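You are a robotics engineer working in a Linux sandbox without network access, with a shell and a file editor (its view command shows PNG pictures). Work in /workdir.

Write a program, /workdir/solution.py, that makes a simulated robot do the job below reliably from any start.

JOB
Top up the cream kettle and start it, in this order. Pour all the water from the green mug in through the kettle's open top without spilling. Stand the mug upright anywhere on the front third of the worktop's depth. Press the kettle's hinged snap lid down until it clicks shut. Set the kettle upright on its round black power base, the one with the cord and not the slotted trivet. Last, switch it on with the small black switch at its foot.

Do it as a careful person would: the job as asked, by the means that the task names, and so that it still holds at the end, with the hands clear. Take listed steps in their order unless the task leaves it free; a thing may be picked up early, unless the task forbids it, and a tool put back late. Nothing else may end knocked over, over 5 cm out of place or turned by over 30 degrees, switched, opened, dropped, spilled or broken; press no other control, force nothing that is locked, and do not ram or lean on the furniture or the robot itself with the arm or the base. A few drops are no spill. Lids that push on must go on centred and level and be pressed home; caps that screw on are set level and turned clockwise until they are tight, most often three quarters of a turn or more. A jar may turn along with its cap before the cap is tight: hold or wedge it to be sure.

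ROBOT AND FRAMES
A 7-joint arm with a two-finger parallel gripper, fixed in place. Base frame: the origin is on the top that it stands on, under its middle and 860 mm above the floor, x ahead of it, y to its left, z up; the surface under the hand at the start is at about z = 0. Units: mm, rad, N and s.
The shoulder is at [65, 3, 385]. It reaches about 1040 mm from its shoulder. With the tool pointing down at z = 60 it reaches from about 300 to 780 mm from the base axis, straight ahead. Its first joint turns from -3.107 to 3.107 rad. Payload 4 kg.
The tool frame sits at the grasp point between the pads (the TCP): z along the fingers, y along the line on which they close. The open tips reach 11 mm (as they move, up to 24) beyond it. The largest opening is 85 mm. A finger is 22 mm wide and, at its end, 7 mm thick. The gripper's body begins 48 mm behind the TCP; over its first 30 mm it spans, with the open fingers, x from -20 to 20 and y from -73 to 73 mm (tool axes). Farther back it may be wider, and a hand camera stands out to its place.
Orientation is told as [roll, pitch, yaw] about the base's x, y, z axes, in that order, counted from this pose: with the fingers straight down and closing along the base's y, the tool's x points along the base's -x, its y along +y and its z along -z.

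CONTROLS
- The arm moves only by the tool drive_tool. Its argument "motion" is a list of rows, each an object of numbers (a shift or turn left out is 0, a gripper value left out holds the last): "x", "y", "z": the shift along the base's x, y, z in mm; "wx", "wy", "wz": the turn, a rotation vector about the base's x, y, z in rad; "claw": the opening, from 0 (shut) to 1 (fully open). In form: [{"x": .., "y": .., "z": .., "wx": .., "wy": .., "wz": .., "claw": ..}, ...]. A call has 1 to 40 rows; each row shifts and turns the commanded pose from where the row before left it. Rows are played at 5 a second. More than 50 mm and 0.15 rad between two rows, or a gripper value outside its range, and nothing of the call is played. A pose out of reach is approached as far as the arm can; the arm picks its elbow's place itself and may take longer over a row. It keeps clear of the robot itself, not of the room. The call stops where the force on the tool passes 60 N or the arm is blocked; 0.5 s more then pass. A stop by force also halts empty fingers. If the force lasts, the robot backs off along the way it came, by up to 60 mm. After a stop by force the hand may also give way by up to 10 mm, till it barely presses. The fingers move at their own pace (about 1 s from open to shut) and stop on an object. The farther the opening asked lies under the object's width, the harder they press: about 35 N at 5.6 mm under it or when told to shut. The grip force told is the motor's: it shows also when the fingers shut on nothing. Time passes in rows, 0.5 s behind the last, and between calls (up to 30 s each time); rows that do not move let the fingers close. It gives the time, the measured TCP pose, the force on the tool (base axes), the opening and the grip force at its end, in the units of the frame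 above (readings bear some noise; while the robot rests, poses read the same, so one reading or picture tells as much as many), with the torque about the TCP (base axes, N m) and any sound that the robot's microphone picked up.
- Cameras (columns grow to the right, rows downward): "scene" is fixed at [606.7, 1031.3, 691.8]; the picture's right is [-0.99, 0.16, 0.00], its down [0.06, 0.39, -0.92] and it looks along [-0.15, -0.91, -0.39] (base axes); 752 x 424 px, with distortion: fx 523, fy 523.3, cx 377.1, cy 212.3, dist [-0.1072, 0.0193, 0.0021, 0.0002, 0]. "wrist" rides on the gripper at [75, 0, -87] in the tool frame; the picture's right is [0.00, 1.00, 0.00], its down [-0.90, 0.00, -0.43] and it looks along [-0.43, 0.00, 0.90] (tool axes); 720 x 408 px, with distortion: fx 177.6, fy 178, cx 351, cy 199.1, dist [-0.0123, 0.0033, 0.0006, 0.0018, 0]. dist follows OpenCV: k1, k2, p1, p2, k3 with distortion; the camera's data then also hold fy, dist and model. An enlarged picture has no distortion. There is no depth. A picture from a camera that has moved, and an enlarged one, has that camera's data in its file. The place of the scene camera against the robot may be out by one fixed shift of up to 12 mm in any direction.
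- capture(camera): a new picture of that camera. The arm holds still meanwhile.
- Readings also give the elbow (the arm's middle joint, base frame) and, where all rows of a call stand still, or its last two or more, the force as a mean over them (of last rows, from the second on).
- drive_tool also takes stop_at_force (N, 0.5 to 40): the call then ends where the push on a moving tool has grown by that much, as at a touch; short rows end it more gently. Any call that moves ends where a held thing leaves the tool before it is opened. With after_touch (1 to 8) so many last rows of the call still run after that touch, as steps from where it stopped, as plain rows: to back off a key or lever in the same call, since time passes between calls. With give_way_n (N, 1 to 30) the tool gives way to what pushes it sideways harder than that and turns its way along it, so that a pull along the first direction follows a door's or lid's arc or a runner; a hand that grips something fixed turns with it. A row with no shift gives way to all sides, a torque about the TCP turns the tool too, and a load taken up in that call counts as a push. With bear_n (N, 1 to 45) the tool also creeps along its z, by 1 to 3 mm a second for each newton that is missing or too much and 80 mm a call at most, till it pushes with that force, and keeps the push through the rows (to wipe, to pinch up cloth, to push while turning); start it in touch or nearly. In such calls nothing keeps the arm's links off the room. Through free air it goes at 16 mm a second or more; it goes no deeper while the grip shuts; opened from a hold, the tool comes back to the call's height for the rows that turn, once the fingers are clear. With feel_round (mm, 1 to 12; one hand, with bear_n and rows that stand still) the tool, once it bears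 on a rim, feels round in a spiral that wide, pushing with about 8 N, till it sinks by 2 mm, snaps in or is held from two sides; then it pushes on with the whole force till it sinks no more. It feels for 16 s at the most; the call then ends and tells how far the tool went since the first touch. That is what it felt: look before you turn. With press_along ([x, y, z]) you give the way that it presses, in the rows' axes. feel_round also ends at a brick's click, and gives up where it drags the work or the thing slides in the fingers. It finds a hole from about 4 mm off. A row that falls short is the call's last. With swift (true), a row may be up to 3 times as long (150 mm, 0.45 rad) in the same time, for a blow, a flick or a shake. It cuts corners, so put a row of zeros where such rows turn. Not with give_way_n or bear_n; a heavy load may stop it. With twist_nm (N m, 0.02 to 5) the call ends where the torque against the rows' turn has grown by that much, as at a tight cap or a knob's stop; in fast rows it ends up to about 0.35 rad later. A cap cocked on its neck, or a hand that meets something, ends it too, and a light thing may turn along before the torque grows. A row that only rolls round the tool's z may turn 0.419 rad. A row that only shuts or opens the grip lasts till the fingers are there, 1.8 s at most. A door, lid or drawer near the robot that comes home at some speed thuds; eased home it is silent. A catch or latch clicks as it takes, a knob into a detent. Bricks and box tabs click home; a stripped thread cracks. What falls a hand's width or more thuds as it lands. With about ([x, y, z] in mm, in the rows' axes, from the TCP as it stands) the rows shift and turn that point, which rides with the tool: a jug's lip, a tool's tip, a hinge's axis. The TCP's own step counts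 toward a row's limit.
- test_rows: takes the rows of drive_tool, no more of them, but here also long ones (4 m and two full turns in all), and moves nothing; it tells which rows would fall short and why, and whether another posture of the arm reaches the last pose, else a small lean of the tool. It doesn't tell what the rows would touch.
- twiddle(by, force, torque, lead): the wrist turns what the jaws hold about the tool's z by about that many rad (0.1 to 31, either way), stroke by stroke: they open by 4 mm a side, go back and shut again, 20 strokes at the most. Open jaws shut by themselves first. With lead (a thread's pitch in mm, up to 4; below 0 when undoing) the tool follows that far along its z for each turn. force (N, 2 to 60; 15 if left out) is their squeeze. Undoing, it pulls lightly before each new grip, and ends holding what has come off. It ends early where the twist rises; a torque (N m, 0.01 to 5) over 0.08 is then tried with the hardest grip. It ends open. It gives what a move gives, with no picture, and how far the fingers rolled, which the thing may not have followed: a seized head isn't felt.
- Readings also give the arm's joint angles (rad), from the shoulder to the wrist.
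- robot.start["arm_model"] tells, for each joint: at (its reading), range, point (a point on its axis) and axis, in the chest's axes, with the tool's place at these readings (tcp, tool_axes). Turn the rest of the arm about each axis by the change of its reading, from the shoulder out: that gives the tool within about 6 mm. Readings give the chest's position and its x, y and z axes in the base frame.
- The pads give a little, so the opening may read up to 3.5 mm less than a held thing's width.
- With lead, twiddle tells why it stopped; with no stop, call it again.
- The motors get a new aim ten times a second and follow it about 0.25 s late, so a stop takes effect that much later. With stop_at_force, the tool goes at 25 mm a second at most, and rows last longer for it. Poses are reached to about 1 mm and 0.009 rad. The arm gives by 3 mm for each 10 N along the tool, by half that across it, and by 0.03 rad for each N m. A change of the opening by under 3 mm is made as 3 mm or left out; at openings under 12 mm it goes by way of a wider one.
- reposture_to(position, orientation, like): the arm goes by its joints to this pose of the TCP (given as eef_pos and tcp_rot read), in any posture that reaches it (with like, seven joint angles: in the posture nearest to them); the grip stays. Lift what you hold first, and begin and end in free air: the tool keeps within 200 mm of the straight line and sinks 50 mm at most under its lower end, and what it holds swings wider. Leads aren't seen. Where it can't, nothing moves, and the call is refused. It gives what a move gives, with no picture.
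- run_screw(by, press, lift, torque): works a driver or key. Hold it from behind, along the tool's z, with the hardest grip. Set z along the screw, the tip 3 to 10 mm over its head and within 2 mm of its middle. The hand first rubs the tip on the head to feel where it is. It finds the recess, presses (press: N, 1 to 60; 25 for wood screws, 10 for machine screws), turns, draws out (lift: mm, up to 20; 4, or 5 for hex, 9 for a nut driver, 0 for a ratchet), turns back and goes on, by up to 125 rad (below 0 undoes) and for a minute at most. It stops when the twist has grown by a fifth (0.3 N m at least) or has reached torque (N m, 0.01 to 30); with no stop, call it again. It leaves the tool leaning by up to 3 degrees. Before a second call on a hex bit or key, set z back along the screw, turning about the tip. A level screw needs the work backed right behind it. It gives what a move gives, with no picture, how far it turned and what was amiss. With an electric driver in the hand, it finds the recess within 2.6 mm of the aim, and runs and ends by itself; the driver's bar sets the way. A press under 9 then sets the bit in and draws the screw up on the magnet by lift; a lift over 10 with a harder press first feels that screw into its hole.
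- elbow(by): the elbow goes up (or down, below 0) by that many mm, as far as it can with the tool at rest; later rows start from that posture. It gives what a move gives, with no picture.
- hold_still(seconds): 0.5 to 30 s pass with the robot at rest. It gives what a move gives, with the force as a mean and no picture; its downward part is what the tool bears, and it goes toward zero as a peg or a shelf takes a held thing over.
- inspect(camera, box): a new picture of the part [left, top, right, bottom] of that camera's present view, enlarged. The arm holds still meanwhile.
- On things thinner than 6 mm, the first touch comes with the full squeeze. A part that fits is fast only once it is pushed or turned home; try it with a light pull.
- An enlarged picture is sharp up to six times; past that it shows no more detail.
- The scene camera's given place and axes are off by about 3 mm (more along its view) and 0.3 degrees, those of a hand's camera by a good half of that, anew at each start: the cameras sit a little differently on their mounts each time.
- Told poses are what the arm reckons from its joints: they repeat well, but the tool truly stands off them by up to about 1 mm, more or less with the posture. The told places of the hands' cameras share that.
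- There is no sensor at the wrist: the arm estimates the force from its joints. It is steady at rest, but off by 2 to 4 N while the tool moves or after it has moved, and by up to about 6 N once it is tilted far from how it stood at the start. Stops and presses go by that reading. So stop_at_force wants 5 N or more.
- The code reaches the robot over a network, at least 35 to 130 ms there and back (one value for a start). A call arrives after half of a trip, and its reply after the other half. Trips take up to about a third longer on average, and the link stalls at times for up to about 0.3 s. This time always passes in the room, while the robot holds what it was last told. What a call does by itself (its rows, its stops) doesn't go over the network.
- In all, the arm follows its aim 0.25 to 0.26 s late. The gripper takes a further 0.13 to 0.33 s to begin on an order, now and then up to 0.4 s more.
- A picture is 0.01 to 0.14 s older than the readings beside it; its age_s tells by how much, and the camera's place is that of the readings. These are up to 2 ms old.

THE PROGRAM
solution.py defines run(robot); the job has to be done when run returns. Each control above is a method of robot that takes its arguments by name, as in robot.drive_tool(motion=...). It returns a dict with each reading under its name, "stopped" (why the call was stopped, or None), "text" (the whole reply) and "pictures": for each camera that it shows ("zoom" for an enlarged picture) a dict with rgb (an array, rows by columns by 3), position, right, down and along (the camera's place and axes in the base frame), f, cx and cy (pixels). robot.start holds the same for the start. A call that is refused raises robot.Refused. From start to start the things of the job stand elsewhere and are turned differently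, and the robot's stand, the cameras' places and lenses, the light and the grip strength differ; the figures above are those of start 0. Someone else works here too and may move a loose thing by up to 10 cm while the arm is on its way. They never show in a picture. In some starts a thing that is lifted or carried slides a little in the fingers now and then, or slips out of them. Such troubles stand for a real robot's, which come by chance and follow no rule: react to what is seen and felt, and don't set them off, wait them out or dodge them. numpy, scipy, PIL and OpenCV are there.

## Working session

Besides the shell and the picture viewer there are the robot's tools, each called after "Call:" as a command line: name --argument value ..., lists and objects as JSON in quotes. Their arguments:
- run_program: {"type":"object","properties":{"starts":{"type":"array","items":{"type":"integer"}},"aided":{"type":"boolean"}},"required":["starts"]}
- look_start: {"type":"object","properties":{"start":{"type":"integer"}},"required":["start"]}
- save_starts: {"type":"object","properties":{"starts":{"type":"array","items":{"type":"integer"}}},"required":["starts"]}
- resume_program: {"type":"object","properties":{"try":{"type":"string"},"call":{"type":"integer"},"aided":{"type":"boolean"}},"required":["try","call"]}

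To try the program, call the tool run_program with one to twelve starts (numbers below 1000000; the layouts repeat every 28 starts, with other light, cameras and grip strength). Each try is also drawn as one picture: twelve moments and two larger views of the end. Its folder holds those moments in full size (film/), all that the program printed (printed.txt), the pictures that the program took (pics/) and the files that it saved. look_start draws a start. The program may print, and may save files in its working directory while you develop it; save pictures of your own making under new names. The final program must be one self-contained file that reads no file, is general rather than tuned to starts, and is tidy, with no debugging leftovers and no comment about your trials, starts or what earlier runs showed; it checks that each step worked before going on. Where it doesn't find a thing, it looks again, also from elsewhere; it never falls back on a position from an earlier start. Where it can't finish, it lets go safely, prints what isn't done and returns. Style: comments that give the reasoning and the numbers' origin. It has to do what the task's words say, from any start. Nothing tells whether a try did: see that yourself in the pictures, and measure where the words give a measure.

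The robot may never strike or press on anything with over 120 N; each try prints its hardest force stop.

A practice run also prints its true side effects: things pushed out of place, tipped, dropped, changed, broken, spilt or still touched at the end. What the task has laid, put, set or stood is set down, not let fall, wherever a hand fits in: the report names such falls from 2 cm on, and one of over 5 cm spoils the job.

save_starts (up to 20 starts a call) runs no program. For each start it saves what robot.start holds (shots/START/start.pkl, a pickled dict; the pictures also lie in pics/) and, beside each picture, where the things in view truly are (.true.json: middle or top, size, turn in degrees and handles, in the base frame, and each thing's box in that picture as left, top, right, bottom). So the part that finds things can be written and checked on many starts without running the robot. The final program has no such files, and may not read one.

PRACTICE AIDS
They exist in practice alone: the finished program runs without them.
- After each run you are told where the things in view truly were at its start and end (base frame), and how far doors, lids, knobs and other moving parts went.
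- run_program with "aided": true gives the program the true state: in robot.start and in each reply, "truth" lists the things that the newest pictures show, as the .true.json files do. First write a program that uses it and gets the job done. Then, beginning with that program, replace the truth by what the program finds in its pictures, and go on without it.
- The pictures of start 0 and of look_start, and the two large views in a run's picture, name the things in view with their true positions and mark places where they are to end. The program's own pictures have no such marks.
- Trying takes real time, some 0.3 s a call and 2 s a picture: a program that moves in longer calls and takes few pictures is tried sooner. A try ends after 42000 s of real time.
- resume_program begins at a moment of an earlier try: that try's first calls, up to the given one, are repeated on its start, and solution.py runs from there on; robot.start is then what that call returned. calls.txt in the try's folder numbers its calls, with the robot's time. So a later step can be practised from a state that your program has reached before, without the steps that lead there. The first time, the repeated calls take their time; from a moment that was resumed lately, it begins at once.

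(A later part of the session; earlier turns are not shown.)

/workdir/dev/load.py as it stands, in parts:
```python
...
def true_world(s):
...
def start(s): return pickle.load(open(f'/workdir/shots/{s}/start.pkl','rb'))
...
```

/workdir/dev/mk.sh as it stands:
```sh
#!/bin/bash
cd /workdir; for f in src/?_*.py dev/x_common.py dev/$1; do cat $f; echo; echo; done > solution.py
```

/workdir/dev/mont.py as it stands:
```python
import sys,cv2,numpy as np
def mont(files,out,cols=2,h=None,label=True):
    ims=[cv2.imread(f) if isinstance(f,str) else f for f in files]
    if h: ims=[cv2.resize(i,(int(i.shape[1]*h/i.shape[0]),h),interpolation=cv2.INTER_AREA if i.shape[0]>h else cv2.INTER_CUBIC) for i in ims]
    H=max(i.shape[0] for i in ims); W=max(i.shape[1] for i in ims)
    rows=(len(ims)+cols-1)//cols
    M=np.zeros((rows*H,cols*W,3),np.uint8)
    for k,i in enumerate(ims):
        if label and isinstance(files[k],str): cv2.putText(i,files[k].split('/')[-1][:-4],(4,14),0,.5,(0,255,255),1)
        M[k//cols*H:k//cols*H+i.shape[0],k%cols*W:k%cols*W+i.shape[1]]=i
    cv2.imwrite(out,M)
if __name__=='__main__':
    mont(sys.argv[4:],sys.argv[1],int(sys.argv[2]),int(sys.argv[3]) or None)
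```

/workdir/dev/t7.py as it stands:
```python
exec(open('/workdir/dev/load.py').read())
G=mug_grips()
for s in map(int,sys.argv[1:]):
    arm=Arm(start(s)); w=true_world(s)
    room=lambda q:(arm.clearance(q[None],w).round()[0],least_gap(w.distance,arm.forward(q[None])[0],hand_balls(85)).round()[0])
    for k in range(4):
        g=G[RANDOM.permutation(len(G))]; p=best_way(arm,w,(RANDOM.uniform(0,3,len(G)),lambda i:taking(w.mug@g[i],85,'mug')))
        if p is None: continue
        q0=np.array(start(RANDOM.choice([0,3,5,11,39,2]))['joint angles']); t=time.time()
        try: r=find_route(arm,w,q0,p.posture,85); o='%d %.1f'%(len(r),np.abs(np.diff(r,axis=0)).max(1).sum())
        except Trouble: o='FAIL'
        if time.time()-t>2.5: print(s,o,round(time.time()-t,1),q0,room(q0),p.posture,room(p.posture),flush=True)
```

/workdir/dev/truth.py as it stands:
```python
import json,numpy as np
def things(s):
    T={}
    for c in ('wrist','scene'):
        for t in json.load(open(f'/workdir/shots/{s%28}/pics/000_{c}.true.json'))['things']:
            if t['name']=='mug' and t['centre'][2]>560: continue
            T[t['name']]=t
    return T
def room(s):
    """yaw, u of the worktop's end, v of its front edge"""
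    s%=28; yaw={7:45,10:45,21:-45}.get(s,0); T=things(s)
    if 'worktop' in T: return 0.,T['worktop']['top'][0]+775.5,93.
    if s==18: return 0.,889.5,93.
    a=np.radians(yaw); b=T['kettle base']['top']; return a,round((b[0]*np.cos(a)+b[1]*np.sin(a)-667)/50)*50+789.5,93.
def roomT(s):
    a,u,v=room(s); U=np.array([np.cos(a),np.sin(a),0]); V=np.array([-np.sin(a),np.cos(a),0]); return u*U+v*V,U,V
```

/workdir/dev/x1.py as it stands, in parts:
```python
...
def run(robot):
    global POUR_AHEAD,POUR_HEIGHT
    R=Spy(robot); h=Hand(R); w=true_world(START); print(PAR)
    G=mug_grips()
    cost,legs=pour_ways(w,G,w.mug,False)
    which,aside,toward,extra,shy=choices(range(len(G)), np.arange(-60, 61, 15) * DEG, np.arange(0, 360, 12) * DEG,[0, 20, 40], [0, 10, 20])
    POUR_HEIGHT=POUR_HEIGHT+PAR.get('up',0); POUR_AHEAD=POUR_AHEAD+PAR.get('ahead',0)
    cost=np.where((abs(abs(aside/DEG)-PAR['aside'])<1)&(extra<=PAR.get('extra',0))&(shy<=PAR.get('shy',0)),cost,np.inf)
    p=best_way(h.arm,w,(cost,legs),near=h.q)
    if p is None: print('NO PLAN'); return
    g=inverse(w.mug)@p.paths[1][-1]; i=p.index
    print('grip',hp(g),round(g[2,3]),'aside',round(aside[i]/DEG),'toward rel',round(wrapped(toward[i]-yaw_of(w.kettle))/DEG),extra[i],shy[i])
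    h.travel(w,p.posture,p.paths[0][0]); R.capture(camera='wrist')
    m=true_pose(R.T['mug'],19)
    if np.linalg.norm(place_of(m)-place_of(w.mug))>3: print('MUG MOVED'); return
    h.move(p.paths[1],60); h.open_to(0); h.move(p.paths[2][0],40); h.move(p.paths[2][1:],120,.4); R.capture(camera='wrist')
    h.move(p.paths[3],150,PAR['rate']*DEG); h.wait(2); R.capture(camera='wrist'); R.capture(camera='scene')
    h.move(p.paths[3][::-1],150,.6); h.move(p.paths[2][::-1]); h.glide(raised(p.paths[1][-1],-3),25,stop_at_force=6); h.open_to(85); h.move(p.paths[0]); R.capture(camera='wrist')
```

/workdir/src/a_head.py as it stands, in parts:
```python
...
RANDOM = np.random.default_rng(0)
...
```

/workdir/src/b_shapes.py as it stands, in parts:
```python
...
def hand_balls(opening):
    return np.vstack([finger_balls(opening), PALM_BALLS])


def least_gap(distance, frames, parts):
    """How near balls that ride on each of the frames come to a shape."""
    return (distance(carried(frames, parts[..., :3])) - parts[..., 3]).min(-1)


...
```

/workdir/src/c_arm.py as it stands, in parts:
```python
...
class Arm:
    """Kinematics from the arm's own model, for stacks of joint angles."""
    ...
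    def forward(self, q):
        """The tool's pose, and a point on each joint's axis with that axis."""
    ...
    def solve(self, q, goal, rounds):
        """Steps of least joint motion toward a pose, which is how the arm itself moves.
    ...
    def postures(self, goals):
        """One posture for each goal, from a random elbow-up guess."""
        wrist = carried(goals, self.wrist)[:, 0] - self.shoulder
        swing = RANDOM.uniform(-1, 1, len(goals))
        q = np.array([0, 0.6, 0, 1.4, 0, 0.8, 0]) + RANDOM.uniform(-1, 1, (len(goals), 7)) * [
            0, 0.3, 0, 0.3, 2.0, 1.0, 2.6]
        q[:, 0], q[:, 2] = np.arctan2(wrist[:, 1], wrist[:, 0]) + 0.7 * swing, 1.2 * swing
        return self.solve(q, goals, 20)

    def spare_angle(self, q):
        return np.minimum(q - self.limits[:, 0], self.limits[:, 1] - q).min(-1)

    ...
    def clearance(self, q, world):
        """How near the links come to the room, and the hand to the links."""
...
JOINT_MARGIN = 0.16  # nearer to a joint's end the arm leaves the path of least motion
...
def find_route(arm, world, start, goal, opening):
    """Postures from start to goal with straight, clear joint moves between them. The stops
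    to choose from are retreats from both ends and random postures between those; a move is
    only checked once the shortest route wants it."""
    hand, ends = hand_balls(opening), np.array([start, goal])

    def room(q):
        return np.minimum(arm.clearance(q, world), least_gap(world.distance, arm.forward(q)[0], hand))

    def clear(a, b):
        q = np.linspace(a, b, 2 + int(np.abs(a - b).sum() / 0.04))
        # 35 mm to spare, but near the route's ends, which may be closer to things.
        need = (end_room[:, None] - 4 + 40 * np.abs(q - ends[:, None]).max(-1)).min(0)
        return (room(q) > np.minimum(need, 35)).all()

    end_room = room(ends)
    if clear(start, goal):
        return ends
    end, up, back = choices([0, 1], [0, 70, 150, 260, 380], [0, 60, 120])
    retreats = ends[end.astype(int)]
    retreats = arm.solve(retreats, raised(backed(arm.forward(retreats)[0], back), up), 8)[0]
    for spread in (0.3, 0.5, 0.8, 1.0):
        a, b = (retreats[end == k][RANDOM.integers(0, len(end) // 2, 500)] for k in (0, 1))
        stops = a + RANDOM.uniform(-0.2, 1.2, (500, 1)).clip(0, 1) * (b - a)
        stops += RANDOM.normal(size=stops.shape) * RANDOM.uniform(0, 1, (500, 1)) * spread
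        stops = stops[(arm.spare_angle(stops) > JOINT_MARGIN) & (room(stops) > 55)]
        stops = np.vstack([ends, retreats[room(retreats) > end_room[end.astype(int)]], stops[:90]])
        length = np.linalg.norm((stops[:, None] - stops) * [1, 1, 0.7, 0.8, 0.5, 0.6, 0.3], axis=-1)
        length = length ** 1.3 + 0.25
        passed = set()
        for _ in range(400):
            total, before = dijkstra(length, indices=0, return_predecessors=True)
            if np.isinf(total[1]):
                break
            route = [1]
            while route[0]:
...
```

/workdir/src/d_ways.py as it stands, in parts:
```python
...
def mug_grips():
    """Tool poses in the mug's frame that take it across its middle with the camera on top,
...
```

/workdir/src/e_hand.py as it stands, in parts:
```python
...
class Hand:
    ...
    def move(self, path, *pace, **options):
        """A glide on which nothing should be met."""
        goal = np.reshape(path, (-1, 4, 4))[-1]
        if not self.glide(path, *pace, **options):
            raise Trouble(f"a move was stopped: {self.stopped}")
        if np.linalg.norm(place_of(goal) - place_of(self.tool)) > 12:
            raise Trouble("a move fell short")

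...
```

```bash
cd /workdir && python3 - <<'E'
s=open('src/c_arm.py').read()
s=s.replace('''    for spread in (0.3, 0.5, 0.8, 1.0):
        a, b = (retreats[end == k][RANDOM.integers(0, len(end) // 2, 500)] for k in (0, 1))
        stops = a + RANDOM.uniform(-0.2, 1.2, (500, 1)).clip(0, 1) * (b - a)
        stops += RANDOM.normal(size=stops.shape) * RANDOM.uniform(0, 1, (500, 1)) * spread
        stops = stops[(arm.spare_angle(stops) > JOINT_MARGIN) & (room(stops) > 55)]
        stops = np.vstack([ends, retreats[room(retreats) > end_room[end.astype(int)]], stops[:90]])
''','''    retreats = retreats[room(retreats) > end_room[end.astype(int)]]
    ahead = np.array([[turn, 0.3, 0, 1.5, q[4], np.clip(q[5], -1.3, 1.3), q[6]]
                      for turn in (-0.5, 0, 0.5) for q in (start, ends.mean(0), goal)])
    for spread in (0.2, 0.4, 0.7, 1.0):
        a, b = (group[RANDOM.integers(0, len(group), 400)]
                for group in (np.vstack([ends, retreats]), np.vstack([ends, ahead])))
        stops = a + RANDOM.uniform(0, 1, (400, 1)) * (b - a)
        stops += RANDOM.normal(size=stops.shape) * RANDOM.uniform(0, spread, (400, 1))
        stops = np.vstack([ahead, stops[arm.spare_angle(stops) > JOINT_MARGIN]])
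        stops = np.vstack([ends, retreats, stops[room(stops) > 55][:80]])
''')
s=s.replace('''    to choose from are retreats from both ends and random postures between those; a move is
    only checked once the shortest route wants it."""''','''    to choose from are retreats from both ends, postures with the hand in the free air ahead,
    and random ones between those. A move is only checked once the shortest route wants it."""''')
s=s.replace('''        return self.solve(q, goals, 20)
''','''        q, reached = self.solve(q, goals, 20)
        return q, reached & (q[:, 1] > -0.3)  # not those that reach over the back
''')
open('src/c_arm.py','w').write(s)
E
export OMP_NUM_THREADS=1 OPENBLAS_NUM_THREADS=1
(python3 dev/t7.py $(seq 0 2 27) > /tmp/o1 & python3 dev/t7.py $(seq 1 2 27) > /tmp/o2; wait); cat /tmp/o1 /tmp/o2 | sed 's/np.float64//g'
python3 - <<'E'
import json
P={}
for k,(up,ahead,rate,aside) in enumerate([(100,0,20,45),(100,-20,20,45),(100,20,20,45),(100,0,40,45),(100,0,10,45),(100,0,20,0)]):
    P[str(11+28*(k+3))]=dict(up=up,ahead=ahead,rate=rate,aside=aside)
json.dump(P,open('/workdir/dev/par.json','w')); print(list(P))
E
dev/mk.sh x1.py
```

```text
12 4 5.7 3.6 [ 2.08 -0.44  1.25  1.44  0.43  1.82  2.39] ((80.0), (108.0)) [ 1.38  1.52  0.58  1.34  0.    1.56 -2.54] ((65.0), (53.0))
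1 5 3.7 2.7 [-0.82  0.54 -1.48  1.39  0.54  1.68  2.56] ((80.0), (108.0)) [ 0.07  0.97 -0.57  1.75 -2.58 -1.31 -0.24] ((80.0), (26.0))
3 5 4.9 2.6 [ 2.08 -0.44  1.25  1.44  0.43  1.82  2.39] ((80.0), (108.0)) [ 1.49  1.53  0.63  1.84  0.06  1.01 -2.5 ] ((46.0), (43.0))
7 5 5.0 3.0 [ 2.08 -0.44  1.25  1.44  0.43  1.82  2.39] ((80.0), (108.0)) [ 1.59  1.08  0.27  1.66  0.42  1.18 -2.66] ((27.0), (46.0))
11 4 5.3 4.6 [ 1.96 -0.18  1.41  1.43  0.18  1.74  2.62] ((80.0), (108.0)) [ 1.23  1.59  1.    1.35 -0.3   1.52 -2.16] ((80.0), (49.0))
27 4 4.6 3.5 [ 2.08 -0.44  1.25  1.44  0.43  1.82  2.39] ((80.0), (108.0)) [ 1.09  1.11  0.98  1.73 -0.4   1.2  -2.07] ((80.0), (43.0))
['95', '123', '151', '179', '207', '235']
```

Call:
run_program --starts '[95,123,151,179,207,235]' --aided true

```text
start 95: the program ran to its end; ended at 60 s after 24 calls; force stops 0; side effects: none; picture: runs/011_start95/film.png
truly, at the start (base frame, mm): mug middle [373.0, -9.0, 48.0], turned -76.0 degrees; kettle middle [581.0, 8.0, 98.0], turned -111.0 degrees; kettle lid middle [573.0, -13.0, 256.0], turned to 81.9 degrees (shut 0.0, open 82.0); kettle base top [717.0, -496.0, 17.0], turned -180.0 degrees; kettle switch middle [482.0, 21.0, 22.0], turned to -0.0 degrees (shut 0.0, open 14.0)
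truly, at the end (base frame, mm): mug middle [373.0, -10.0, 48.0], turned -76.0 degrees; kettle middle [581.0, 8.0, 98.0], turned -111.0 degrees; worktop top [64.0, -32.0, 0.0], turned -180.0 degrees; kettle lid middle [573.0, -13.0, 256.0], turned to 81.9 degrees (shut 0.0, open 82.0); kettle base top [717.0, -496.0, 17.0], turned -180.0 degrees; kettle switch middle [482.0, 21.0, 22.0], turned to 0.0 degrees (shut 0.0, open 14.0); garlic bulb middle [340.0, -240.0, 48.0], turned -180.0 degrees; top wide drawer middle [612.0, -96.0, -128.0], slid to 0.0 (shut 0.0, open 380.0); aubergine middle [499.0, -235.0, 63.0], turned 172.0 degrees; kitchen scale tare button middle [120.0, -199.0, 19.0], slid to -0.0 (shut 0.0, open 2.0); wooden board middle [470.0, -290.0, 11.0], turned -177.0 degrees; kitchen scale middle [175.0, -285.0, 9.0], turned 180.0 degrees
truly, parts that move: kettle lid turns from 0 (shut) to 82 (open) degrees: 81.9 at the start, 81.9 to 81.9 on the way, 81.9 at the end; kettle switch turns from 0 (shut) to 14 (open) degrees: -0 at the start, -0 to -0 on the way, 0 at the end; top wide drawer slides from 0 (shut) to 380 (open) mm: 0 at the start, 0 to 0 on the way, 0 at the end; kitchen scale tare button slides from 0 (shut) to 2 (open) mm: -0 at the start, -0 to -0 on the way, -0 at the end
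{'up': 100, 'ahead': 0, 'rate': 20, 'aside': 45}
grip (-20, 14) 49 aside -45 toward rel -21 0.0 0.0

start 123: the program crashed; ended at 0 s after 0 calls; force stops 0; side effects: none; picture: runs/011_start123/film.png
truly, at the start (base frame, mm): mug middle [373.0, -10.0, 48.0], turned -76.0 degrees; kettle middle [581.0, 7.0, 98.0], turned -111.0 degrees; kettle lid middle [573.0, -13.0, 256.0], turned to 81.9 degrees (shut 0.0, open 82.0); kettle base top [717.0, -496.0, 17.0], turned 180.0 degrees; kettle switch middle [482.0, 20.0, 22.0], turned to -0.0 degrees (shut 0.0, open 14.0)
truly, at the end (base frame, mm): mug middle [373.0, -10.0, 48.0], turned -76.0 degrees; kettle middle [581.0, 7.0, 98.0], turned -111.0 degrees; kettle lid middle [573.0, -13.0, 256.0], turned to 81.9 degrees (shut 0.0, open 82.0); kettle base top [717.0, -496.0, 17.0], turned 180.0 degrees; kettle switch middle [482.0, 20.0, 22.0], turned to -0.0 degrees (shut 0.0, open 14.0)
truly, parts that move: kettle lid turns from 0 (shut) to 82 (open) degrees: 81.9 at the start, 81.9 to 81.9 on the way, 81.9 at the end; kettle switch turns from 0 (shut) to 14 (open) degrees: -0 at the start, -0 to -0 on the way, -0 at the end
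{'up': 100, 'ahead': -20, 'rate': 20, 'aside': 45}
grip (-30, 14) 49 aside -45 toward rel -21 0.0 0.0
Traceback (most recent call last):
  File "solution.py", line 914, in run
    h.travel(w,p.posture,p.paths[0][0]); R.capture(camera='wrist')
    ~~~~~~~~^^^^^^^^^^^^^^^^^^^^^^^^^^^
  File "solution.py", line 842, in travel
    route = find_route(self.arm, world, self.q, posture, max(self.width, 0))
  File "solution.py", line 576, in find_route
    raise Trouble("there is no clear route for the arm")
<run_path>.Trouble: there is no clear route for the arm

start 151: the program ran to its end; ended at 43 s after 19 calls; force stops 0; side effects: none; picture: runs/011_start151/film.png
truly, at the start (base frame, mm): mug middle [373.0, -10.0, 48.0], turned -76.0 degrees; kettle middle [581.0, 7.0, 98.0], turned -111.0 degrees; kettle lid middle [573.0, -13.0, 256.0], turned to 81.9 degrees (shut 0.0, open 82.0); kettle base top [717.0, -496.0, 17.0], turned 180.0 degrees; kettle switch middle [482.0, 20.0, 22.0], turned to -0.0 degrees (shut 0.0, open 14.0)
truly, at the end (base frame, mm): mug middle [373.0, -9.0, 48.0], turned -76.0 degrees; kettle middle [581.0, 7.0, 98.0], turned -111.0 degrees; worktop top [64.0, -32.0, 0.0], turned 180.0 degrees; kettle lid middle [573.0, -13.0, 256.0], turned to 81.9 degrees (shut 0.0, open 82.0); kettle switch middle [482.0, 20.0, 22.0], turned to 0.0 degrees (shut 0.0, open 14.0); garlic bulb middle [340.0, -240.0, 48.0], turned 180.0 degrees; aubergine middle [499.0, -235.0, 63.0], turned 172.0 degrees; wooden board middle [470.0, -290.0, 11.0], turned -177.0 degrees; onion middle [345.0, -350.0, 61.0], turned 180.0 degrees; kitchen scale middle [175.0, -285.0, 9.0], turned 180.0 degrees; aubergine middle [519.0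, -350.0, 62.0], turned -168.0 degrees; top wide drawer middle [612.0, -96.0, -128.0], slid to 0.0 (shut 0.0, open 380.0)
truly, parts that move: kettle lid turns from 0 (shut) to 82 (open) degrees: 81.9 at the start, 81.9 to 81.9 on the way, 81.9 at the end; kettle switch turns from 0 (shut) to 14 (open) degrees: -0 at the start, -0 to -0 on the way, 0 at the end; kitchen scale tare button slides from 0 (shut) to 2 (open) mm: -0 at the start, -0 to -0 on the way, -0 at the end; top wide drawer slides from 0 (shut) to 380 (open) mm: 0 at the start, 0 to 0 on the way, 0 at the end
{'up': 100, 'ahead': 20, 'rate': 20, 'aside': 45}
grip (170, 52) 68 aside 45 toward rel -153 0.0 0.0

start 179: the program ran to its end; ended at 43 s after 20 calls; force stops 0; side effects: none; picture: runs/011_start179/film.png
truly, at the start (base frame, mm): mug middle [373.0, -9.0, 48.0], turned -76.0 degrees; kettle middle [581.0, 8.0, 98.0], turned -111.0 degrees; kettle lid middle [573.0, -13.0, 256.0], turned to 81.9 degrees (shut 0.0, open 82.0); kettle base top [717.0, -496.0, 17.0], turned -180.0 degrees; kettle switch middle [482.0, 21.0, 22.0], turned to -0.0 degrees (shut 0.0, open 14.0)
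truly, at the end (base frame, mm): mug middle [373.0, -9.0, 48.0], turned -76.0 degrees; kettle middle [581.0, 8.0, 98.0], turned -111.0 degrees; worktop top [64.0, -32.0, 0.0], turned -180.0 degrees; kettle lid middle [573.0, -13.0, 256.0], turned to 81.9 degrees (shut 0.0, open 82.0); kettle base top [717.0, -496.0, 17.0], turned -180.0 degrees; kettle switch middle [482.0, 21.0, 22.0], turned to 0.0 degrees (shut 0.0, open 14.0); garlic bulb middle [340.0, -240.0, 48.0], turned -180.0 degrees; top wide drawer middle [612.0, -96.0, -128.0], slid to 0.0 (shut 0.0, open 380.0); aubergine middle [499.0, -235.0, 63.0], turned 172.0 degrees; kitchen scale tare button middle [120.0, -199.0, 19.0], slid to -0.0 (shut 0.0, open 2.0); wooden board middle [470.0, -290.0, 11.0], turned -177.0 degrees; kitchen scale middle [175.0, -285.0, 9.0], turned 180.0 degrees
truly, parts that move: kettle lid turns from 0 (shut) to 82 (open) degrees: 81.9 at the start, 81.9 to 81.9 on the way, 81.9 at the end; kettle switch turns from 0 (shut) to 14 (open) degrees: -0 at the start, -0 to -0 on the way, 0 at the end; top wide drawer slides from 0 (shut) to 380 (open) mm: 0 at the start, 0 to 0 on the way, 0 at the end; kitchen scale tare button slides from 0 (shut) to 2 (open) mm: -0 at the start, -0 to -0 on the way, -0 at the end
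{'up': 100, 'ahead': 0, 'rate': 40, 'aside': 45}
grip (-20, 14) 49 aside -45 toward rel -21 0.0 0.0

start 207: the program ran to its end; ended at 64 s after 25 calls; force stops 0; side effects: none; picture: runs/011_start207/film.png
truly, at the start (base frame, mm): mug middle [373.0, -10.0, 48.0], turned -76.0 degrees; kettle middle [581.0, 7.0, 98.0], turned -111.0 degrees; kettle lid middle [573.0, -13.0, 256.0], turned to 81.9 degrees (shut 0.0, open 82.0); kettle base top [717.0, -496.0, 17.0], turned 180.0 degrees; kettle switch middle [482.0, 20.0, 22.0], turned to -0.0 degrees (shut 0.0, open 14.0)
truly, at the end (base frame, mm): mug middle [373.0, -10.0, 48.0], turned -76.0 degrees; kettle middle [581.0, 7.0, 98.0], turned -111.0 degrees; worktop top [64.0, -32.0, 0.0], turned 180.0 degrees; kettle lid middle [573.0, -13.0, 256.0], turned to 81.9 degrees (shut 0.0, open 82.0); kettle base top [717.0, -496.0, 17.0], turned 180.0 degrees; kettle switch middle [482.0, 20.0, 22.0], turned to 0.0 degrees (shut 0.0, open 14.0); garlic bulb middle [340.0, -240.0, 48.0], turned 180.0 degrees; top wide drawer middle [612.0, -96.0, -128.0], slid to 0.0 (shut 0.0, open 380.0); aubergine middle [499.0, -235.0, 63.0], turned 172.0 degrees; kitchen scale tare button middle [120.0, -199.0, 19.0], slid to -0.0 (shut 0.0, open 2.0); wooden board middle [470.0, -290.0, 11.0], turned -177.0 degrees; kitchen scale middle [175.0, -285.0, 9.0], turned 180.0 degrees
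truly, parts that move: kettle lid turns from 0 (shut) to 82 (open) degrees: 81.9 at the start, 81.9 to 81.9 on the way, 81.9 at the end; kettle switch turns from 0 (shut) to 14 (open) degrees: -0 at the start, -0 to -0 on the way, 0 at the end; top wide drawer slides from 0 (shut) to 380 (open) mm: 0 at the start, 0 to 0 on the way, 0 at the end; kitchen scale tare button slides from 0 (shut) to 2 (open) mm: -0 at the start, -0 to -0 on the way, -0 at the end
{'up': 100, 'ahead': 0, 'rate': 10, 'aside': 45}
grip (-20, 14) 49 aside -45 toward rel -21 0.0 0.0

start 235: the program ran to its end; ended at 41 s after 19 calls; force stops 0; side effects: none; picture: runs/011_start235/film.png
truly, at the start (base frame, mm): mug middle [373.0, -10.0, 48.0], turned -76.0 degrees; kettle middle [581.0, 7.0, 98.0], turned -111.0 degrees; kettle lid middle [573.0, -13.0, 256.0], turned to 81.9 degrees (shut 0.0, open 82.0); kettle base top [717.0, -496.0, 17.0], turned 180.0 degrees; kettle switch middle [482.0, 20.0, 22.0], turned to -0.0 degrees (shut 0.0, open 14.0)
truly, at the end (base frame, mm): mug middle [372.0, -7.0, 48.0], turned -77.0 degrees; kettle middle [581.0, 7.0, 98.0], turned -111.0 degrees; worktop top [64.0, -32.0, 0.0], turned 180.0 degrees; kettle lid middle [573.0, -13.0, 256.0], turned to 81.9 degrees (shut 0.0, open 82.0); kettle base top [717.0, -496.0, 17.0], turned 180.0 degrees; kettle switch middle [482.0, 20.0, 22.0], turned to 0.0 degrees (shut 0.0, open 14.0); garlic bulb middle [340.0, -240.0, 48.0], turned 180.0 degrees; aubergine middle [499.0, -235.0, 63.0], turned 172.0 degrees; wooden board middle [470.0, -290.0, 11.0], turned -177.0 degrees; onion middle [345.0, -350.0, 61.0], turned 180.0 degrees; aubergine middle [519.0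, -350.0, 62.0], turned -168.0 degrees; top wide drawer middle [612.0, -96.0, -128.0], slid to 0.0 (shut 0.0, open 380.0); kitchen scale tare button middle [120.0, -199.0, 19.0], slid to -0.0 (shut 0.0, open 2.0); kitchen scale middle [175.0, -285.0, 9.0], turned 180.0 degrees
truly, parts that move: kettle lid turns from 0 (shut) to 82 (open) degrees: 81.9 at the start, 81.9 to 81.9 on the way, 81.9 at the end; kettle switch turns from 0 (shut) to 14 (open) degrees: -0 at the start, -0 to -0 on the way, 0 at the end; top wide drawer slides from 0 (shut) to 380 (open) mm: 0 at the start, 0 to 0 on the way, 0 at the end; kitchen scale tare button slides from 0 (shut) to 2 (open) mm: -0 at the start, -0 to -0 on the way, -0 at the end
{'up': 100, 'ahead': 0, 'rate': 20, 'aside': 0}
grip (-160, 52) 68 aside 0 toward rel -153 0.0 0.0
```

Call:
save_starts --starts '[123]'

```text
shots/123: start.pkl, pics/000_scene.true.json, pics/000_wrist.true.json
```

```bash
cd /workdir && python3 dev/mont.py view/a.png 2 0 $(for s in 95 151 207 235; do ls runs/011_start$s/pics/*.png | tail -3 | head -2; done); cat > dev/t8.py <<'E'
exec(open('/workdir/dev/load.py').read())
for s in (123,39):
    st=start(s); arm=Arm(st); w=true_world(11); q0=np.array(st['joint angles']); q1=np.array([1.21,1.71,1.01,1.19,-0.27,1.66,-2.2]); print(q0)
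    def room(q): return arm.clearance(q,w).round(),least_gap(w.distance,arm.forward(q)[0],hand_balls(85)).round()
    for a,b in ((q0,q1),(q0,np.array([.5,.3,0,1.5,0,1.3,0])),(np.array([.5,.3,0,1.5,0,1.3,-2.2]),q1)):
        print(*room(np.linspace(a,b,12)))
    t=time.time()
    try: print(find_route(arm,w,q0,q1,85))
    except Trouble: print('fail')
    print(time.time()-t)
E
python3 dev/t8.py
```

```text
[-1.94 -0.48 -1.25  1.54 -0.46  1.75 -2.5 ]
[ 29. -33.  15.  80.  80.  80.  80.  80.  65.  62.  80.  80.] [108. 108. 108. 108. 108. 101.  32. -12.  -7.  12.  18.  53.]
[ 29. -18. -54. -59. -22.  13.  40.  62.  78.  80.  80.  80.] [108. 108. 108. 108. 108. 108. 108. 108. 108. 108. 108. 108.]
[80. 80. 80. 80. 80. 80. 80. 80. 80. 80. 80. 80.] [108. 108. 108. 108. 108.  95.  88.  81.  76.  71.  61.  53.]
fail
13.48498010635376
[ 1.96 -0.18  1.41  1.43  0.18  1.74  2.62]
[ 80.  54. -16. -51. -49.  -5.  36.  47.  59.  71.  80.  80.] [108. 108. 108. 108. 108. 108. 108. 108. 108. 108. 100.  52.]
[80. 80. 80. 74. 57. 44. 35. 33. 38. 51. 69. 80.] [108. 108. 108. 108. 108. 108. 108. 108. 108. 108. 108. 108.]
[80. 80. 80. 80. 80. 80. 80. 80. 80. 80. 80. 80.] [108. 108. 108. 108. 108.  95.  88.  81.  75.  71.  62.  52.]
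[[ 1.96 -0.18  1.41  1.43  0.18  1.74  2.62]
 [ 0.69 -0.18  0.52  1.56 -0.04  1.42  1.34]
 [ 0.86  0.97  0.79  1.23 -0.14  1.61 -0.3 ]
 [ 1.21  1.71  1.01  1.19 -0.27  1.66 -2.2 ]]
2.051544666290283
```

View /workdir/view/a.png

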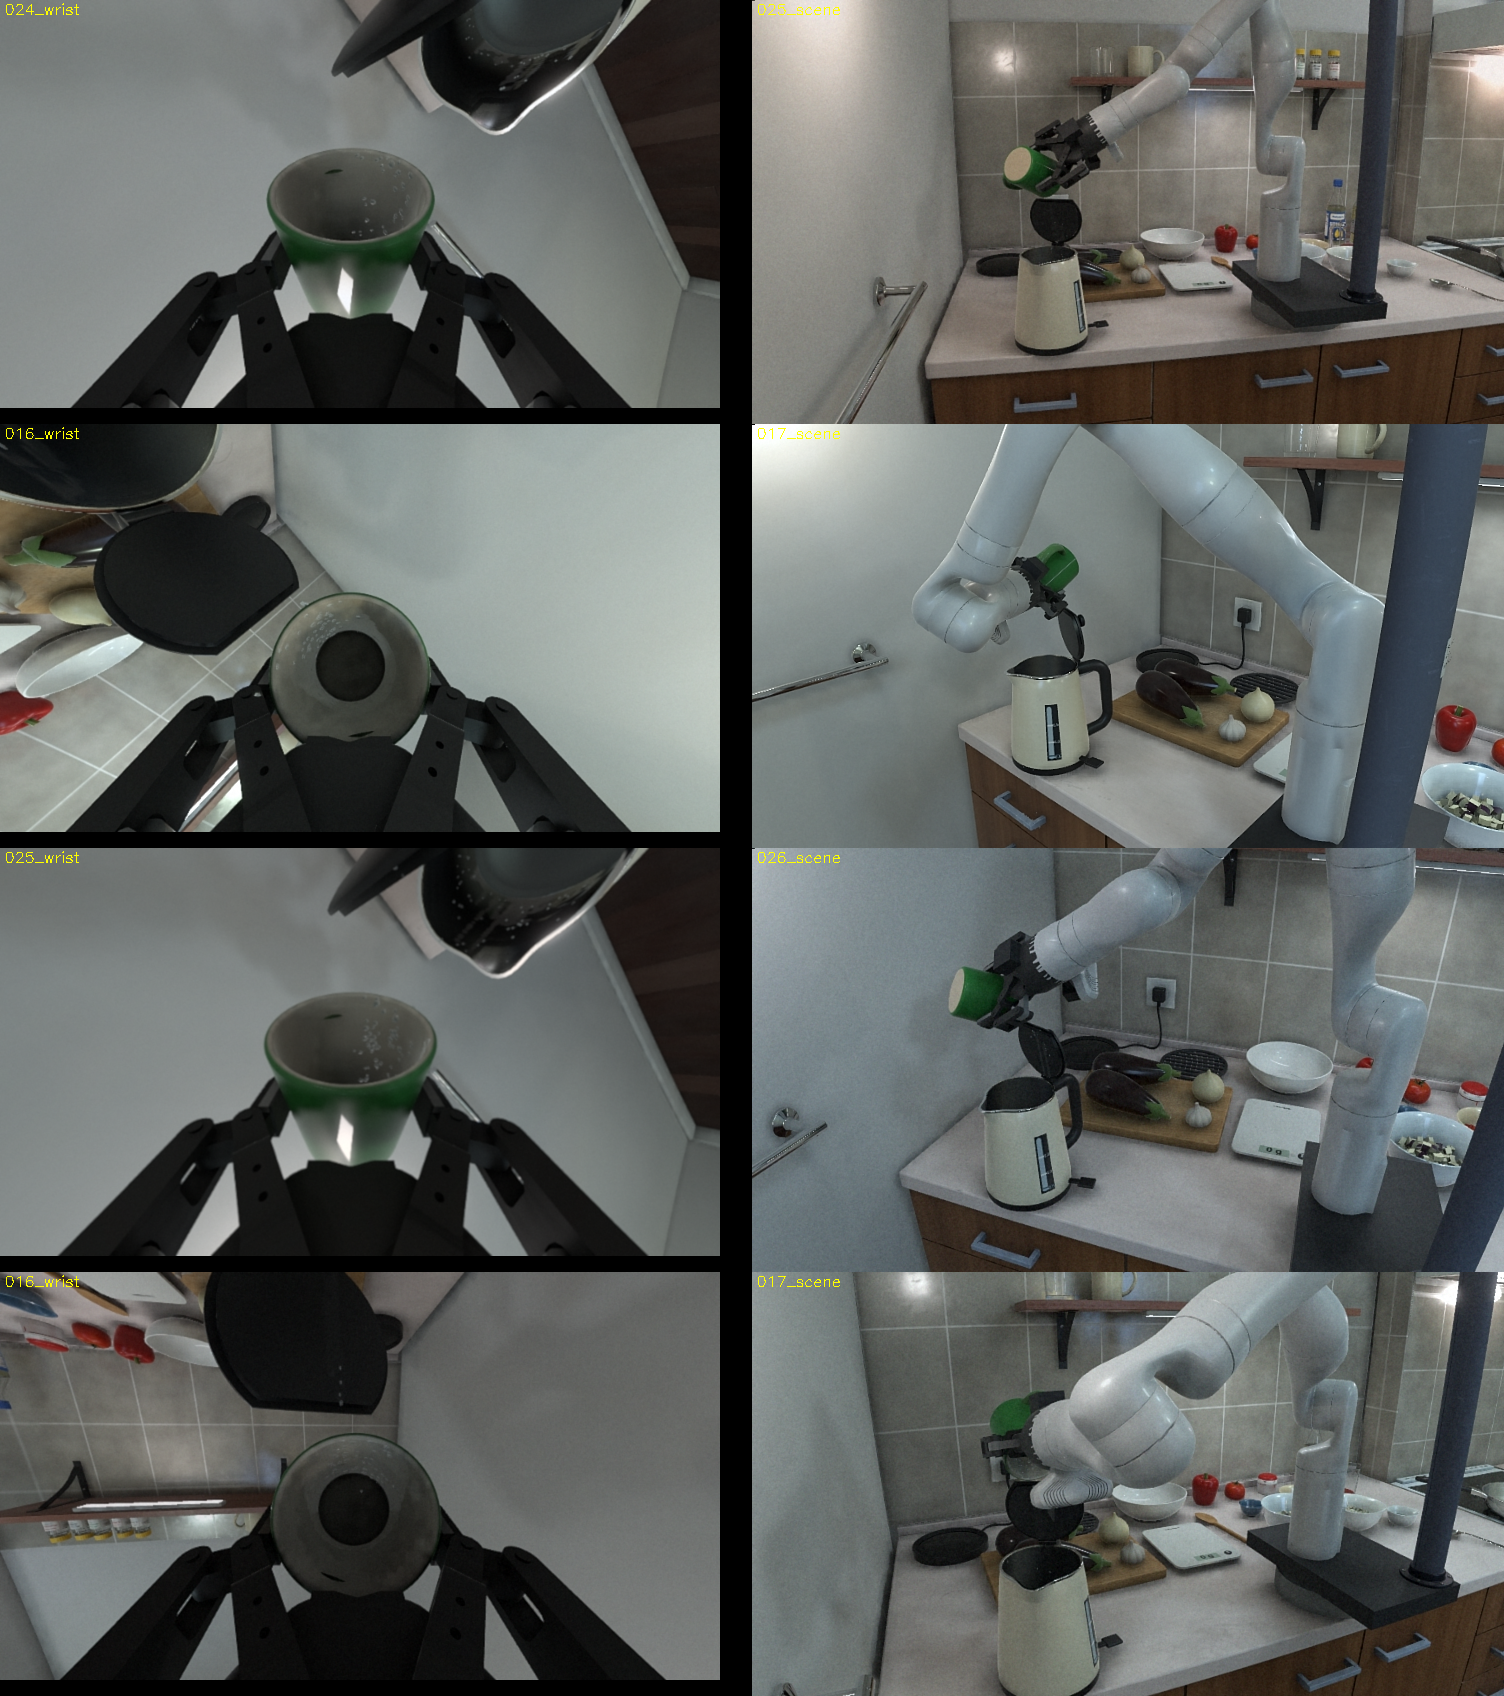

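```bash
cd /workdir && python3 - <<'E'
s=open('src/c_arm.py').read()
s=s.replace('''    ahead = np.array([[turn, 0.3, 0, 1.5, q[4], np.clip(q[5], -1.3, 1.3), q[6]]
                      for turn in (-0.5, 0, 0.5) for q in (start, ends.mean(0), goal)])
''','''    shoulders = [(start[0], 0, start[2]), (0, 0, 0), (-0.5, 0.3, 0), (0.5, 0.3, 0)]
    ahead = np.array([[*shoulder, 1.45, q[4], np.clip(q[5], -1.4, 1.4), q[6]]
                      for shoulder in shoulders for q in (start, ends.mean(0), goal)])
''')
s=s.replace("stops[room(stops) > 55][:80]","stops[room(stops) > 42][:80]").replace("35 mm to spare","30 mm to spare").replace("np.minimum(need, 35)","np.minimum(need, 30)")
open('src/c_arm.py','w').write(s)
import json
P={}
for k,(up,ahead,rate,aside) in enumerate([(100,-20,20,45),(100,-35,20,45),(100,35,20,45),(100,48,20,45),(100,-25,40,45),(100,30,40,45)]):
    P[str(11+28*(k+9))]=dict(up=up,ahead=ahead,rate=rate,aside=aside)
json.dump(P,open('/workdir/dev/par.json','w')); print(list(P))
s=open('dev/x1.py').read()
s=s.replace("    G=mug_grips()\n","    G=mug_grips(); G=G[G[:,2,2]>-.5]\n").replace("h.move(p.paths[0]); R.capture(camera='wrist')","h.move(p.paths[0])")
open('dev/x1.py','w').write(s)
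E
python3 dev/t8.py | tail -16; dev/mk.sh x1.py
```

```text
['263', '291', '319', '347', '375', '403']
[-1.94 -0.48 -1.25  1.54 -0.46  1.75 -2.5 ]
[ 29. -33.  15.  80.  80.  80.  80.  80.  65.  62.  80.  80.] [108. 108. 108. 108. 108. 101.  32. -12.  -7.  12.  18.  53.]
[ 29. -18. -54. -59. -22.  13.  40.  62.  78.  80.  80.  80.] [108. 108. 108. 108. 108. 108. 108. 108. 108. 108. 108. 108.]
[80. 80. 80. 80. 80. 80. 80. 80. 80. 80. 80. 80.] [108. 108. 108. 108. 108.  95.  88.  81.  76.  71.  61.  53.]
fail
11.825933456420898
[ 1.96 -0.18  1.41  1.43  0.18  1.74  2.62]
[ 80.  54. -16. -51. -49.  -5.  36.  47.  59.  71.  80.  80.] [108. 108. 108. 108. 108. 108. 108. 108. 108. 108. 100.  52.]
[80. 80. 80. 74. 57. 44. 35. 33. 38. 51. 69. 80.] [108. 108. 108. 108. 108. 108. 108. 108. 108. 108. 108. 108.]
[80. 80. 80. 80. 80. 80. 80. 80. 80. 80. 80. 80.] [108. 108. 108. 108. 108.  95.  88.  81.  75.  71.  62.  52.]
[[ 1.96 -0.18  1.41  1.43  0.18  1.74  2.62]
 [ 0.44  0.11  0.55  1.44 -0.13  1.59 -0.47]
 [ 0.93  1.04  0.89  1.38 -0.05  1.79 -1.  ]
 [ 1.21  1.71  1.01  1.19 -0.27  1.66 -2.2 ]]
2.8684751987457275
```

Call:
run_program --starts '[263,291,319,347,375,403]' --aided true

```text
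start 263: the program ran to its end; ended at 57 s after 23 calls; force stops 0; side effects: none; picture: runs/013_start263/film.png
truly, at the start (base frame, mm): mug middle [373.0, -10.0, 48.0], turned -76.0 degrees; kettle middle [581.0, 7.0, 98.0], turned -111.0 degrees; kettle lid middle [573.0, -13.0, 256.0], turned to 81.9 degrees (shut 0.0, open 82.0); kettle base top [717.0, -496.0, 17.0], turned 180.0 degrees; kettle switch middle [482.0, 20.0, 22.0], turned to -0.0 degrees (shut 0.0, open 14.0)
truly, at the end (base frame, mm): mug middle [372.0, -4.0, 48.0], turned -80.0 degrees; kettle middle [581.0, 7.0, 98.0], turned -111.0 degrees; worktop top [64.0, -32.0, 0.0], turned 180.0 degrees; kettle lid middle [573.0, -13.0, 256.0], turned to 81.9 degrees (shut 0.0, open 82.0); kettle switch middle [482.0, 20.0, 22.0], turned to 0.0 degrees (shut 0.0, open 14.0); garlic bulb middle [340.0, -240.0, 48.0], turned 180.0 degrees; top wide drawer middle [612.0, -96.0, -128.0], slid to 0.0 (shut 0.0, open 380.0); aubergine middle [499.0, -235.0, 63.0], turned 172.0 degrees; wooden board middle [470.0, -290.0, 11.0], turned -177.0 degrees; kitchen scale tare button middle [120.0, -199.0, 19.0], slid to -0.0 (shut 0.0, open 2.0); kitchen scale middle [175.0, -285.0, 9.0], turned 180.0 degrees; onion middle [345.0, -350.0, 61.0], turned 180.0 degrees
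truly, parts that move: kettle lid turns from 0 (shut) to 82 (open) degrees: 81.9 at the start, 81.9 to 81.9 on the way, 81.9 at the end; kettle switch turns from 0 (shut) to 14 (open) degrees: -0 at the start, -0 to -0 on the way, 0 at the end; top wide drawer slides from 0 (shut) to 380 (open) mm: 0 at the start, 0 to 0 on the way, 0 at the end; kitchen scale tare button slides from 0 (shut) to 2 (open) mm: -0 at the start, -0 to -0 on the way, -0 at the end
{'up': 100, 'ahead': -20, 'rate': 20, 'aside': 45}
grip (-30, 14) 49 aside -45 toward rel -21 0.0 0.0

start 291: the program ran to its end; ended at 43 s after 18 calls; force stops 0; side effects: spilled 3 ml or g; something was spilt; picture: runs/013_start291/film.png
truly, at the start (base frame, mm): mug middle [373.0, -10.0, 48.0], turned -76.0 degrees; kettle middle [581.0, 7.0, 98.0], turned -111.0 degrees; kettle lid middle [573.0, -13.0, 256.0], turned to 81.9 degrees (shut 0.0, open 82.0); kettle base top [717.0, -496.0, 17.0], turned 180.0 degrees; kettle switch middle [482.0, 20.0, 22.0], turned to -0.0 degrees (shut 0.0, open 14.0); tumbler middle [400.0, -560.0, 626.0], turned 180.0 degrees; aubergine middle [499.0, -235.0, 63.0], turned 172.0 degrees; mug middle [260.0, -560.0, 628.0], turned 155.0 degrees; garlic bulb middle [340.0, -240.0, 48.0], turned 180.0 degrees
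truly, at the end (base frame, mm): mug middle [373.0, -10.0, 48.0], turned -75.0 degrees; kettle middle [581.0, 7.0, 98.0], turned -111.0 degrees; worktop top [64.0, -32.0, 0.0], turned 180.0 degrees; kettle lid middle [573.0, -13.0, 256.0], turned to 81.9 degrees (shut 0.0, open 82.0); kettle base top [717.0, -496.0, 17.0], turned 180.0 degrees; kettle switch middle [482.0, 20.0, 22.0], turned to 0.0 degrees (shut 0.0, open 14.0); garlic bulb middle [340.0, -240.0, 48.0], turned 180.0 degrees; top wide drawer middle [612.0, -96.0, -128.0], slid to 0.0 (shut 0.0, open 380.0); aubergine middle [499.0, -235.0, 63.0], turned 172.0 degrees; kitchen scale tare button middle [120.0, -199.0, 19.0], slid to -0.0 (shut 0.0, open 2.0); wooden board middle [470.0, -290.0, 11.0], turned -177.0 degrees; kitchen scale middle [175.0, -285.0, 9.0], turned 180.0 degrees
truly, parts that move: kettle lid turns from 0 (shut) to 82 (open) degrees: 81.9 at the start, 81.9 to 81.9 on the way, 81.9 at the end; kettle switch turns from 0 (shut) to 14 (open) degrees: -0 at the start, -0 to -0 on the way, 0 at the end; top wide drawer slides from 0 (shut) to 380 (open) mm: 0 at the start, 0 to 0 on the way, 0 at the end; kitchen scale tare button slides from 0 (shut) to 2 (open) mm: -0 at the start, -0 to -0 on the way, -0 at the end
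{'up': 100, 'ahead': -35, 'rate': 20, 'aside': 45}
grip (-20, 14) 49 aside -45 toward rel -21 0.0 0.0

start 319: the program ran to its end; ended at 64 s after 25 calls; force stops 0; side effects: spilled 93 ml or g; something was spilt; picture: runs/013_start319/film.png
truly, at the start (base frame, mm): mug middle [373.0, -10.0, 48.0], turned -76.0 degrees; kettle middle [581.0, 7.0, 98.0], turned -111.0 degrees; kettle lid middle [573.0, -13.0, 256.0], turned to 81.9 degrees (shut 0.0, open 82.0); kettle base top [717.0, -496.0, 17.0], turned 180.0 degrees; kettle switch middle [482.0, 20.0, 22.0], turned to -0.0 degrees (shut 0.0, open 14.0)
truly, at the end (base frame, mm): mug middle [374.0, -9.0, 48.0], turned -73.0 degrees; kettle middle [581.0, 7.0, 98.0], turned -111.0 degrees; worktop top [64.0, -32.0, 0.0], turned 180.0 degrees; kettle lid middle [573.0, -13.0, 256.0], turned to 81.8 degrees (shut 0.0, open 82.0); kettle base top [717.0, -496.0, 17.0], turned 180.0 degrees; kettle switch middle [482.0, 20.0, 22.0], turned to 0.0 degrees (shut 0.0, open 14.0); garlic bulb middle [340.0, -240.0, 48.0], turned 180.0 degrees; top wide drawer middle [612.0, -96.0, -128.0], slid to 0.0 (shut 0.0, open 380.0); aubergine middle [499.0, -235.0, 63.0], turned 172.0 degrees; kitchen scale tare button middle [120.0, -199.0, 19.0], slid to -0.0 (shut 0.0, open 2.0); wooden board middle [470.0, -290.0, 11.0], turned -177.0 degrees; kitchen scale middle [175.0, -285.0, 9.0], turned 180.0 degrees
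truly, parts that move: kettle lid turns from 0 (shut) to 82 (open) degrees: 81.9 at the start, 81.8 to 81.9 on the way, 81.8 at the end; kettle switch turns from 0 (shut) to 14 (open) degrees: -0 at the start, -0 to -0 on the way, 0 at the end; top wide drawer slides from 0 (shut) to 380 (open) mm: 0 at the start, 0 to 0 on the way, 0 at the end; kitchen scale tare button slides from 0 (shut) to 2 (open) mm: -0 at the start, -0 to -0 on the way, -0 at the end
{'up': 100, 'ahead': 35, 'rate': 20, 'aside': 45}
grip (-20, 14) 49 aside -45 toward rel 3 0.0 0.0

start 347: the program ran to its end; ended at 64 s after 25 calls; force stops 0; side effects: spilled 121 ml or g; something was spilt; picture: runs/013_start347/film.png
truly, at the start (base frame, mm): mug middle [373.0, -10.0, 48.0], turned -76.0 degrees; kettle middle [581.0, 7.0, 98.0], turned -111.0 degrees; kettle lid middle [573.0, -13.0, 256.0], turned to 81.9 degrees (shut 0.0, open 82.0); kettle base top [717.0, -496.0, 17.0], turned 180.0 degrees; kettle switch middle [482.0, 20.0, 22.0], turned to -0.0 degrees (shut 0.0, open 14.0)
truly, at the end (base frame, mm): mug middle [375.0, -6.0, 48.0], turned -71.0 degrees; kettle middle [586.0, 2.0, 98.0], turned -108.0 degrees; worktop top [64.0, -32.0, 0.0], turned 180.0 degrees; kettle switch middle [486.0, 9.0, 22.0], turned to 0.0 degrees (shut 0.0, open 14.0); garlic bulb middle [340.0, -240.0, 48.0], turned 180.0 degrees; top wide drawer middle [612.0, -96.0, -128.0], slid to 0.0 (shut 0.0, open 380.0); aubergine middle [499.0, -235.0, 63.0], turned 172.0 degrees; kitchen scale tare button middle [120.0, -199.0, 19.0], slid to -0.0 (shut 0.0, open 2.0); wooden board middle [470.0, -290.0, 11.0], turned -177.0 degrees; kitchen scale middle [175.0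, -285.0, 9.0], turned 180.0 degrees
truly, parts that move: kettle lid turns from 0 (shut) to 82 (open) degrees: 81.9 at the start, 2.9 to 81.9 on the way, 2.9 at the end; kettle switch turns from 0 (shut) to 14 (open) degrees: -0 at the start, -0 to -0 on the way, 0 at the end; top wide drawer slides from 0 (shut) to 380 (open) mm: 0 at the start, 0 to 0 on the way, 0 at the end; kitchen scale tare button slides from 0 (shut) to 2 (open) mm: -0 at the start, -0 to -0 on the way, -0 at the end
{'up': 100, 'ahead': 48, 'rate': 20, 'aside': 45}
grip (-20, 14) 49 aside -45 toward rel 3 0.0 0.0

start 375: the program ran to its end; ended at 40 s after 19 calls; force stops 0; side effects: none; picture: runs/013_start375/film.png
truly, at the start (base frame, mm): mug middle [373.0, -9.0, 48.0], turned -76.0 degrees; kettle middle [581.0, 8.0, 98.0], turned -111.0 degrees; kettle lid middle [573.0, -13.0, 256.0], turned to 81.9 degrees (shut 0.0, open 82.0); kettle base top [717.0, -496.0, 17.0], turned -180.0 degrees; kettle switch middle [482.0, 21.0, 22.0], turned to -0.0 degrees (shut 0.0, open 14.0)
truly, at the end (base frame, mm): mug middle [371.0, -9.0, 48.0], turned -80.0 degrees; kettle middle [581.0, 8.0, 98.0], turned -111.0 degrees; worktop top [64.0, -32.0, 0.0], turned -180.0 degrees; kettle lid middle [573.0, -13.0, 256.0], turned to 81.9 degrees (shut 0.0, open 82.0); kettle base top [717.0, -496.0, 17.0], turned -180.0 degrees; kettle switch middle [482.0, 21.0, 22.0], turned to 0.0 degrees (shut 0.0, open 14.0); garlic bulb middle [340.0, -240.0, 48.0], turned -180.0 degrees; top wide drawer middle [612.0, -96.0, -128.0], slid to 0.0 (shut 0.0, open 380.0); aubergine middle [499.0, -235.0, 63.0], turned 172.0 degrees; wooden board middle [470.0,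 -290.0, 11.0], turned -177.0 degrees; kitchen scale tare button middle [120.0, -199.0, 19.0], slid to -0.0 (shut 0.0, open 2.0); kitchen scale middle [175.0, -285.0, 9.0], turned 180.0 degrees; onion middle [345.0, -350.0, 61.0], turned -180.0 degrees
truly, parts that move: kettle lid turns from 0 (shut) to 82 (open) degrees: 81.9 at the start, 81.9 to 81.9 on the way, 81.9 at the end; kettle switch turns from 0 (shut) to 14 (open) degrees: -0 at the start, -0 to -0 on the way, 0 at the end; top wide drawer slides from 0 (shut) to 380 (open) mm: 0 at the start, 0 to 0 on the way, 0 at the end; kitchen scale tare button slides from 0 (shut) to 2 (open) mm: -0 at the start, -0 to -0 on the way, -0 at the end
{'up': 100, 'ahead': -25, 'rate': 40, 'aside': 45}
grip (-30, 14) 49 aside -45 toward rel -21 0.0 0.0

start 403: the program crashed; ended at 19 s after 11 calls; force stops 0; side effects: none; picture: runs/013_start403/film.png
truly, at the start (base frame, mm): mug middle [373.0, -10.0, 48.0], turned -76.0 degrees; kettle middle [581.0, 7.0, 98.0], turned -111.0 degrees; kettle lid middle [573.0, -13.0, 256.0], turned to 81.9 degrees (shut 0.0, open 82.0); kettle base top [717.0, -496.0, 17.0], turned 180.0 degrees; kettle switch middle [482.0, 20.0, 22.0], turned to -0.0 degrees (shut 0.0, open 14.0); mug middle [260.0, -560.0, 628.0], turned 155.0 degrees; tumbler middle [400.0, -560.0, 626.0], turned 180.0 degrees
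truly, at the end (base frame, mm): mug middle [375.0, -6.0, 48.0], turned -72.0 degrees; kettle middle [581.0, 7.0, 98.0], turned -111.0 degrees; worktop top [64.0, -32.0, 0.0], turned 180.0 degrees; kettle lid middle [573.0, -13.0, 256.0], turned to 81.9 degrees (shut 0.0, open 82.0); kettle base top [717.0, -496.0, 17.0], turned 180.0 degrees; kettle switch middle [482.0, 20.0, 22.0], turned to -0.0 degrees (shut 0.0, open 14.0); garlic bulb middle [340.0, -240.0, 48.0], turned 180.0 degrees; aubergine middle [499.0, -235.0, 63.0], turned 172.0 degrees; wooden board middle [470.0, -290.0, 11.0], turned -177.0 degrees; kitchen scale tare button middle [120.0, -199.0, 19.0], slid to -0.0 (shut 0.0, open 2.0); onion middle [345.0, -350.0, 61.0], turned 180.0 degrees; kitchen scale middle [175.0, -285.0, 9.0], turned 180.0 degrees; top wide drawer middle [612.0, -96.0, -128.0], slid to 0.0 (shut 0.0, open 380.0); aubergine middle [519.0, -350.0, 62.0], turned -168.0 degrees
truly, parts that move: kettle lid turns from 0 (shut) to 82 (open) degrees: 81.9 at the start, 81.9 to 81.9 on the way, 81.9 at the end; kettle switch turns from 0 (shut) to 14 (open) degrees: -0 at the start, -0 to -0 on the way, -0 at the end; top wide drawer slides from 0 (shut) to 380 (open) mm: 0 at the start, 0 to 0 on the way, 0 at the end; kitchen scale tare button slides from 0 (shut) to 2 (open) mm: -0 at the start, -0 to -0 on the way, -0 at the end
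{'up': 100, 'ahead': 30, 'rate': 40, 'aside': 45}
grip (-20, 14) 49 aside -45 toward rel 3 0.0 0.0
Traceback (most recent call last):
  File "solution.py", line 918, in run
    h.move(p.paths[1],60); h.open_to(0); h.move(p.paths[2][0],40); h.move(p.paths[2][1:],120,.4); R.capture(camera='wrist')
                                                                   ~~~~~~^^^^^^^^^^^^^^^^^^^^^^^
  File "solution.py", line 837, in move
    raise Trouble(f"a move was stopped: {self.stopped}")
<run_path>.Trouble: a move was stopped: stopped in row 5: the held thing left the tool; the commanded pose is now the measured one
```

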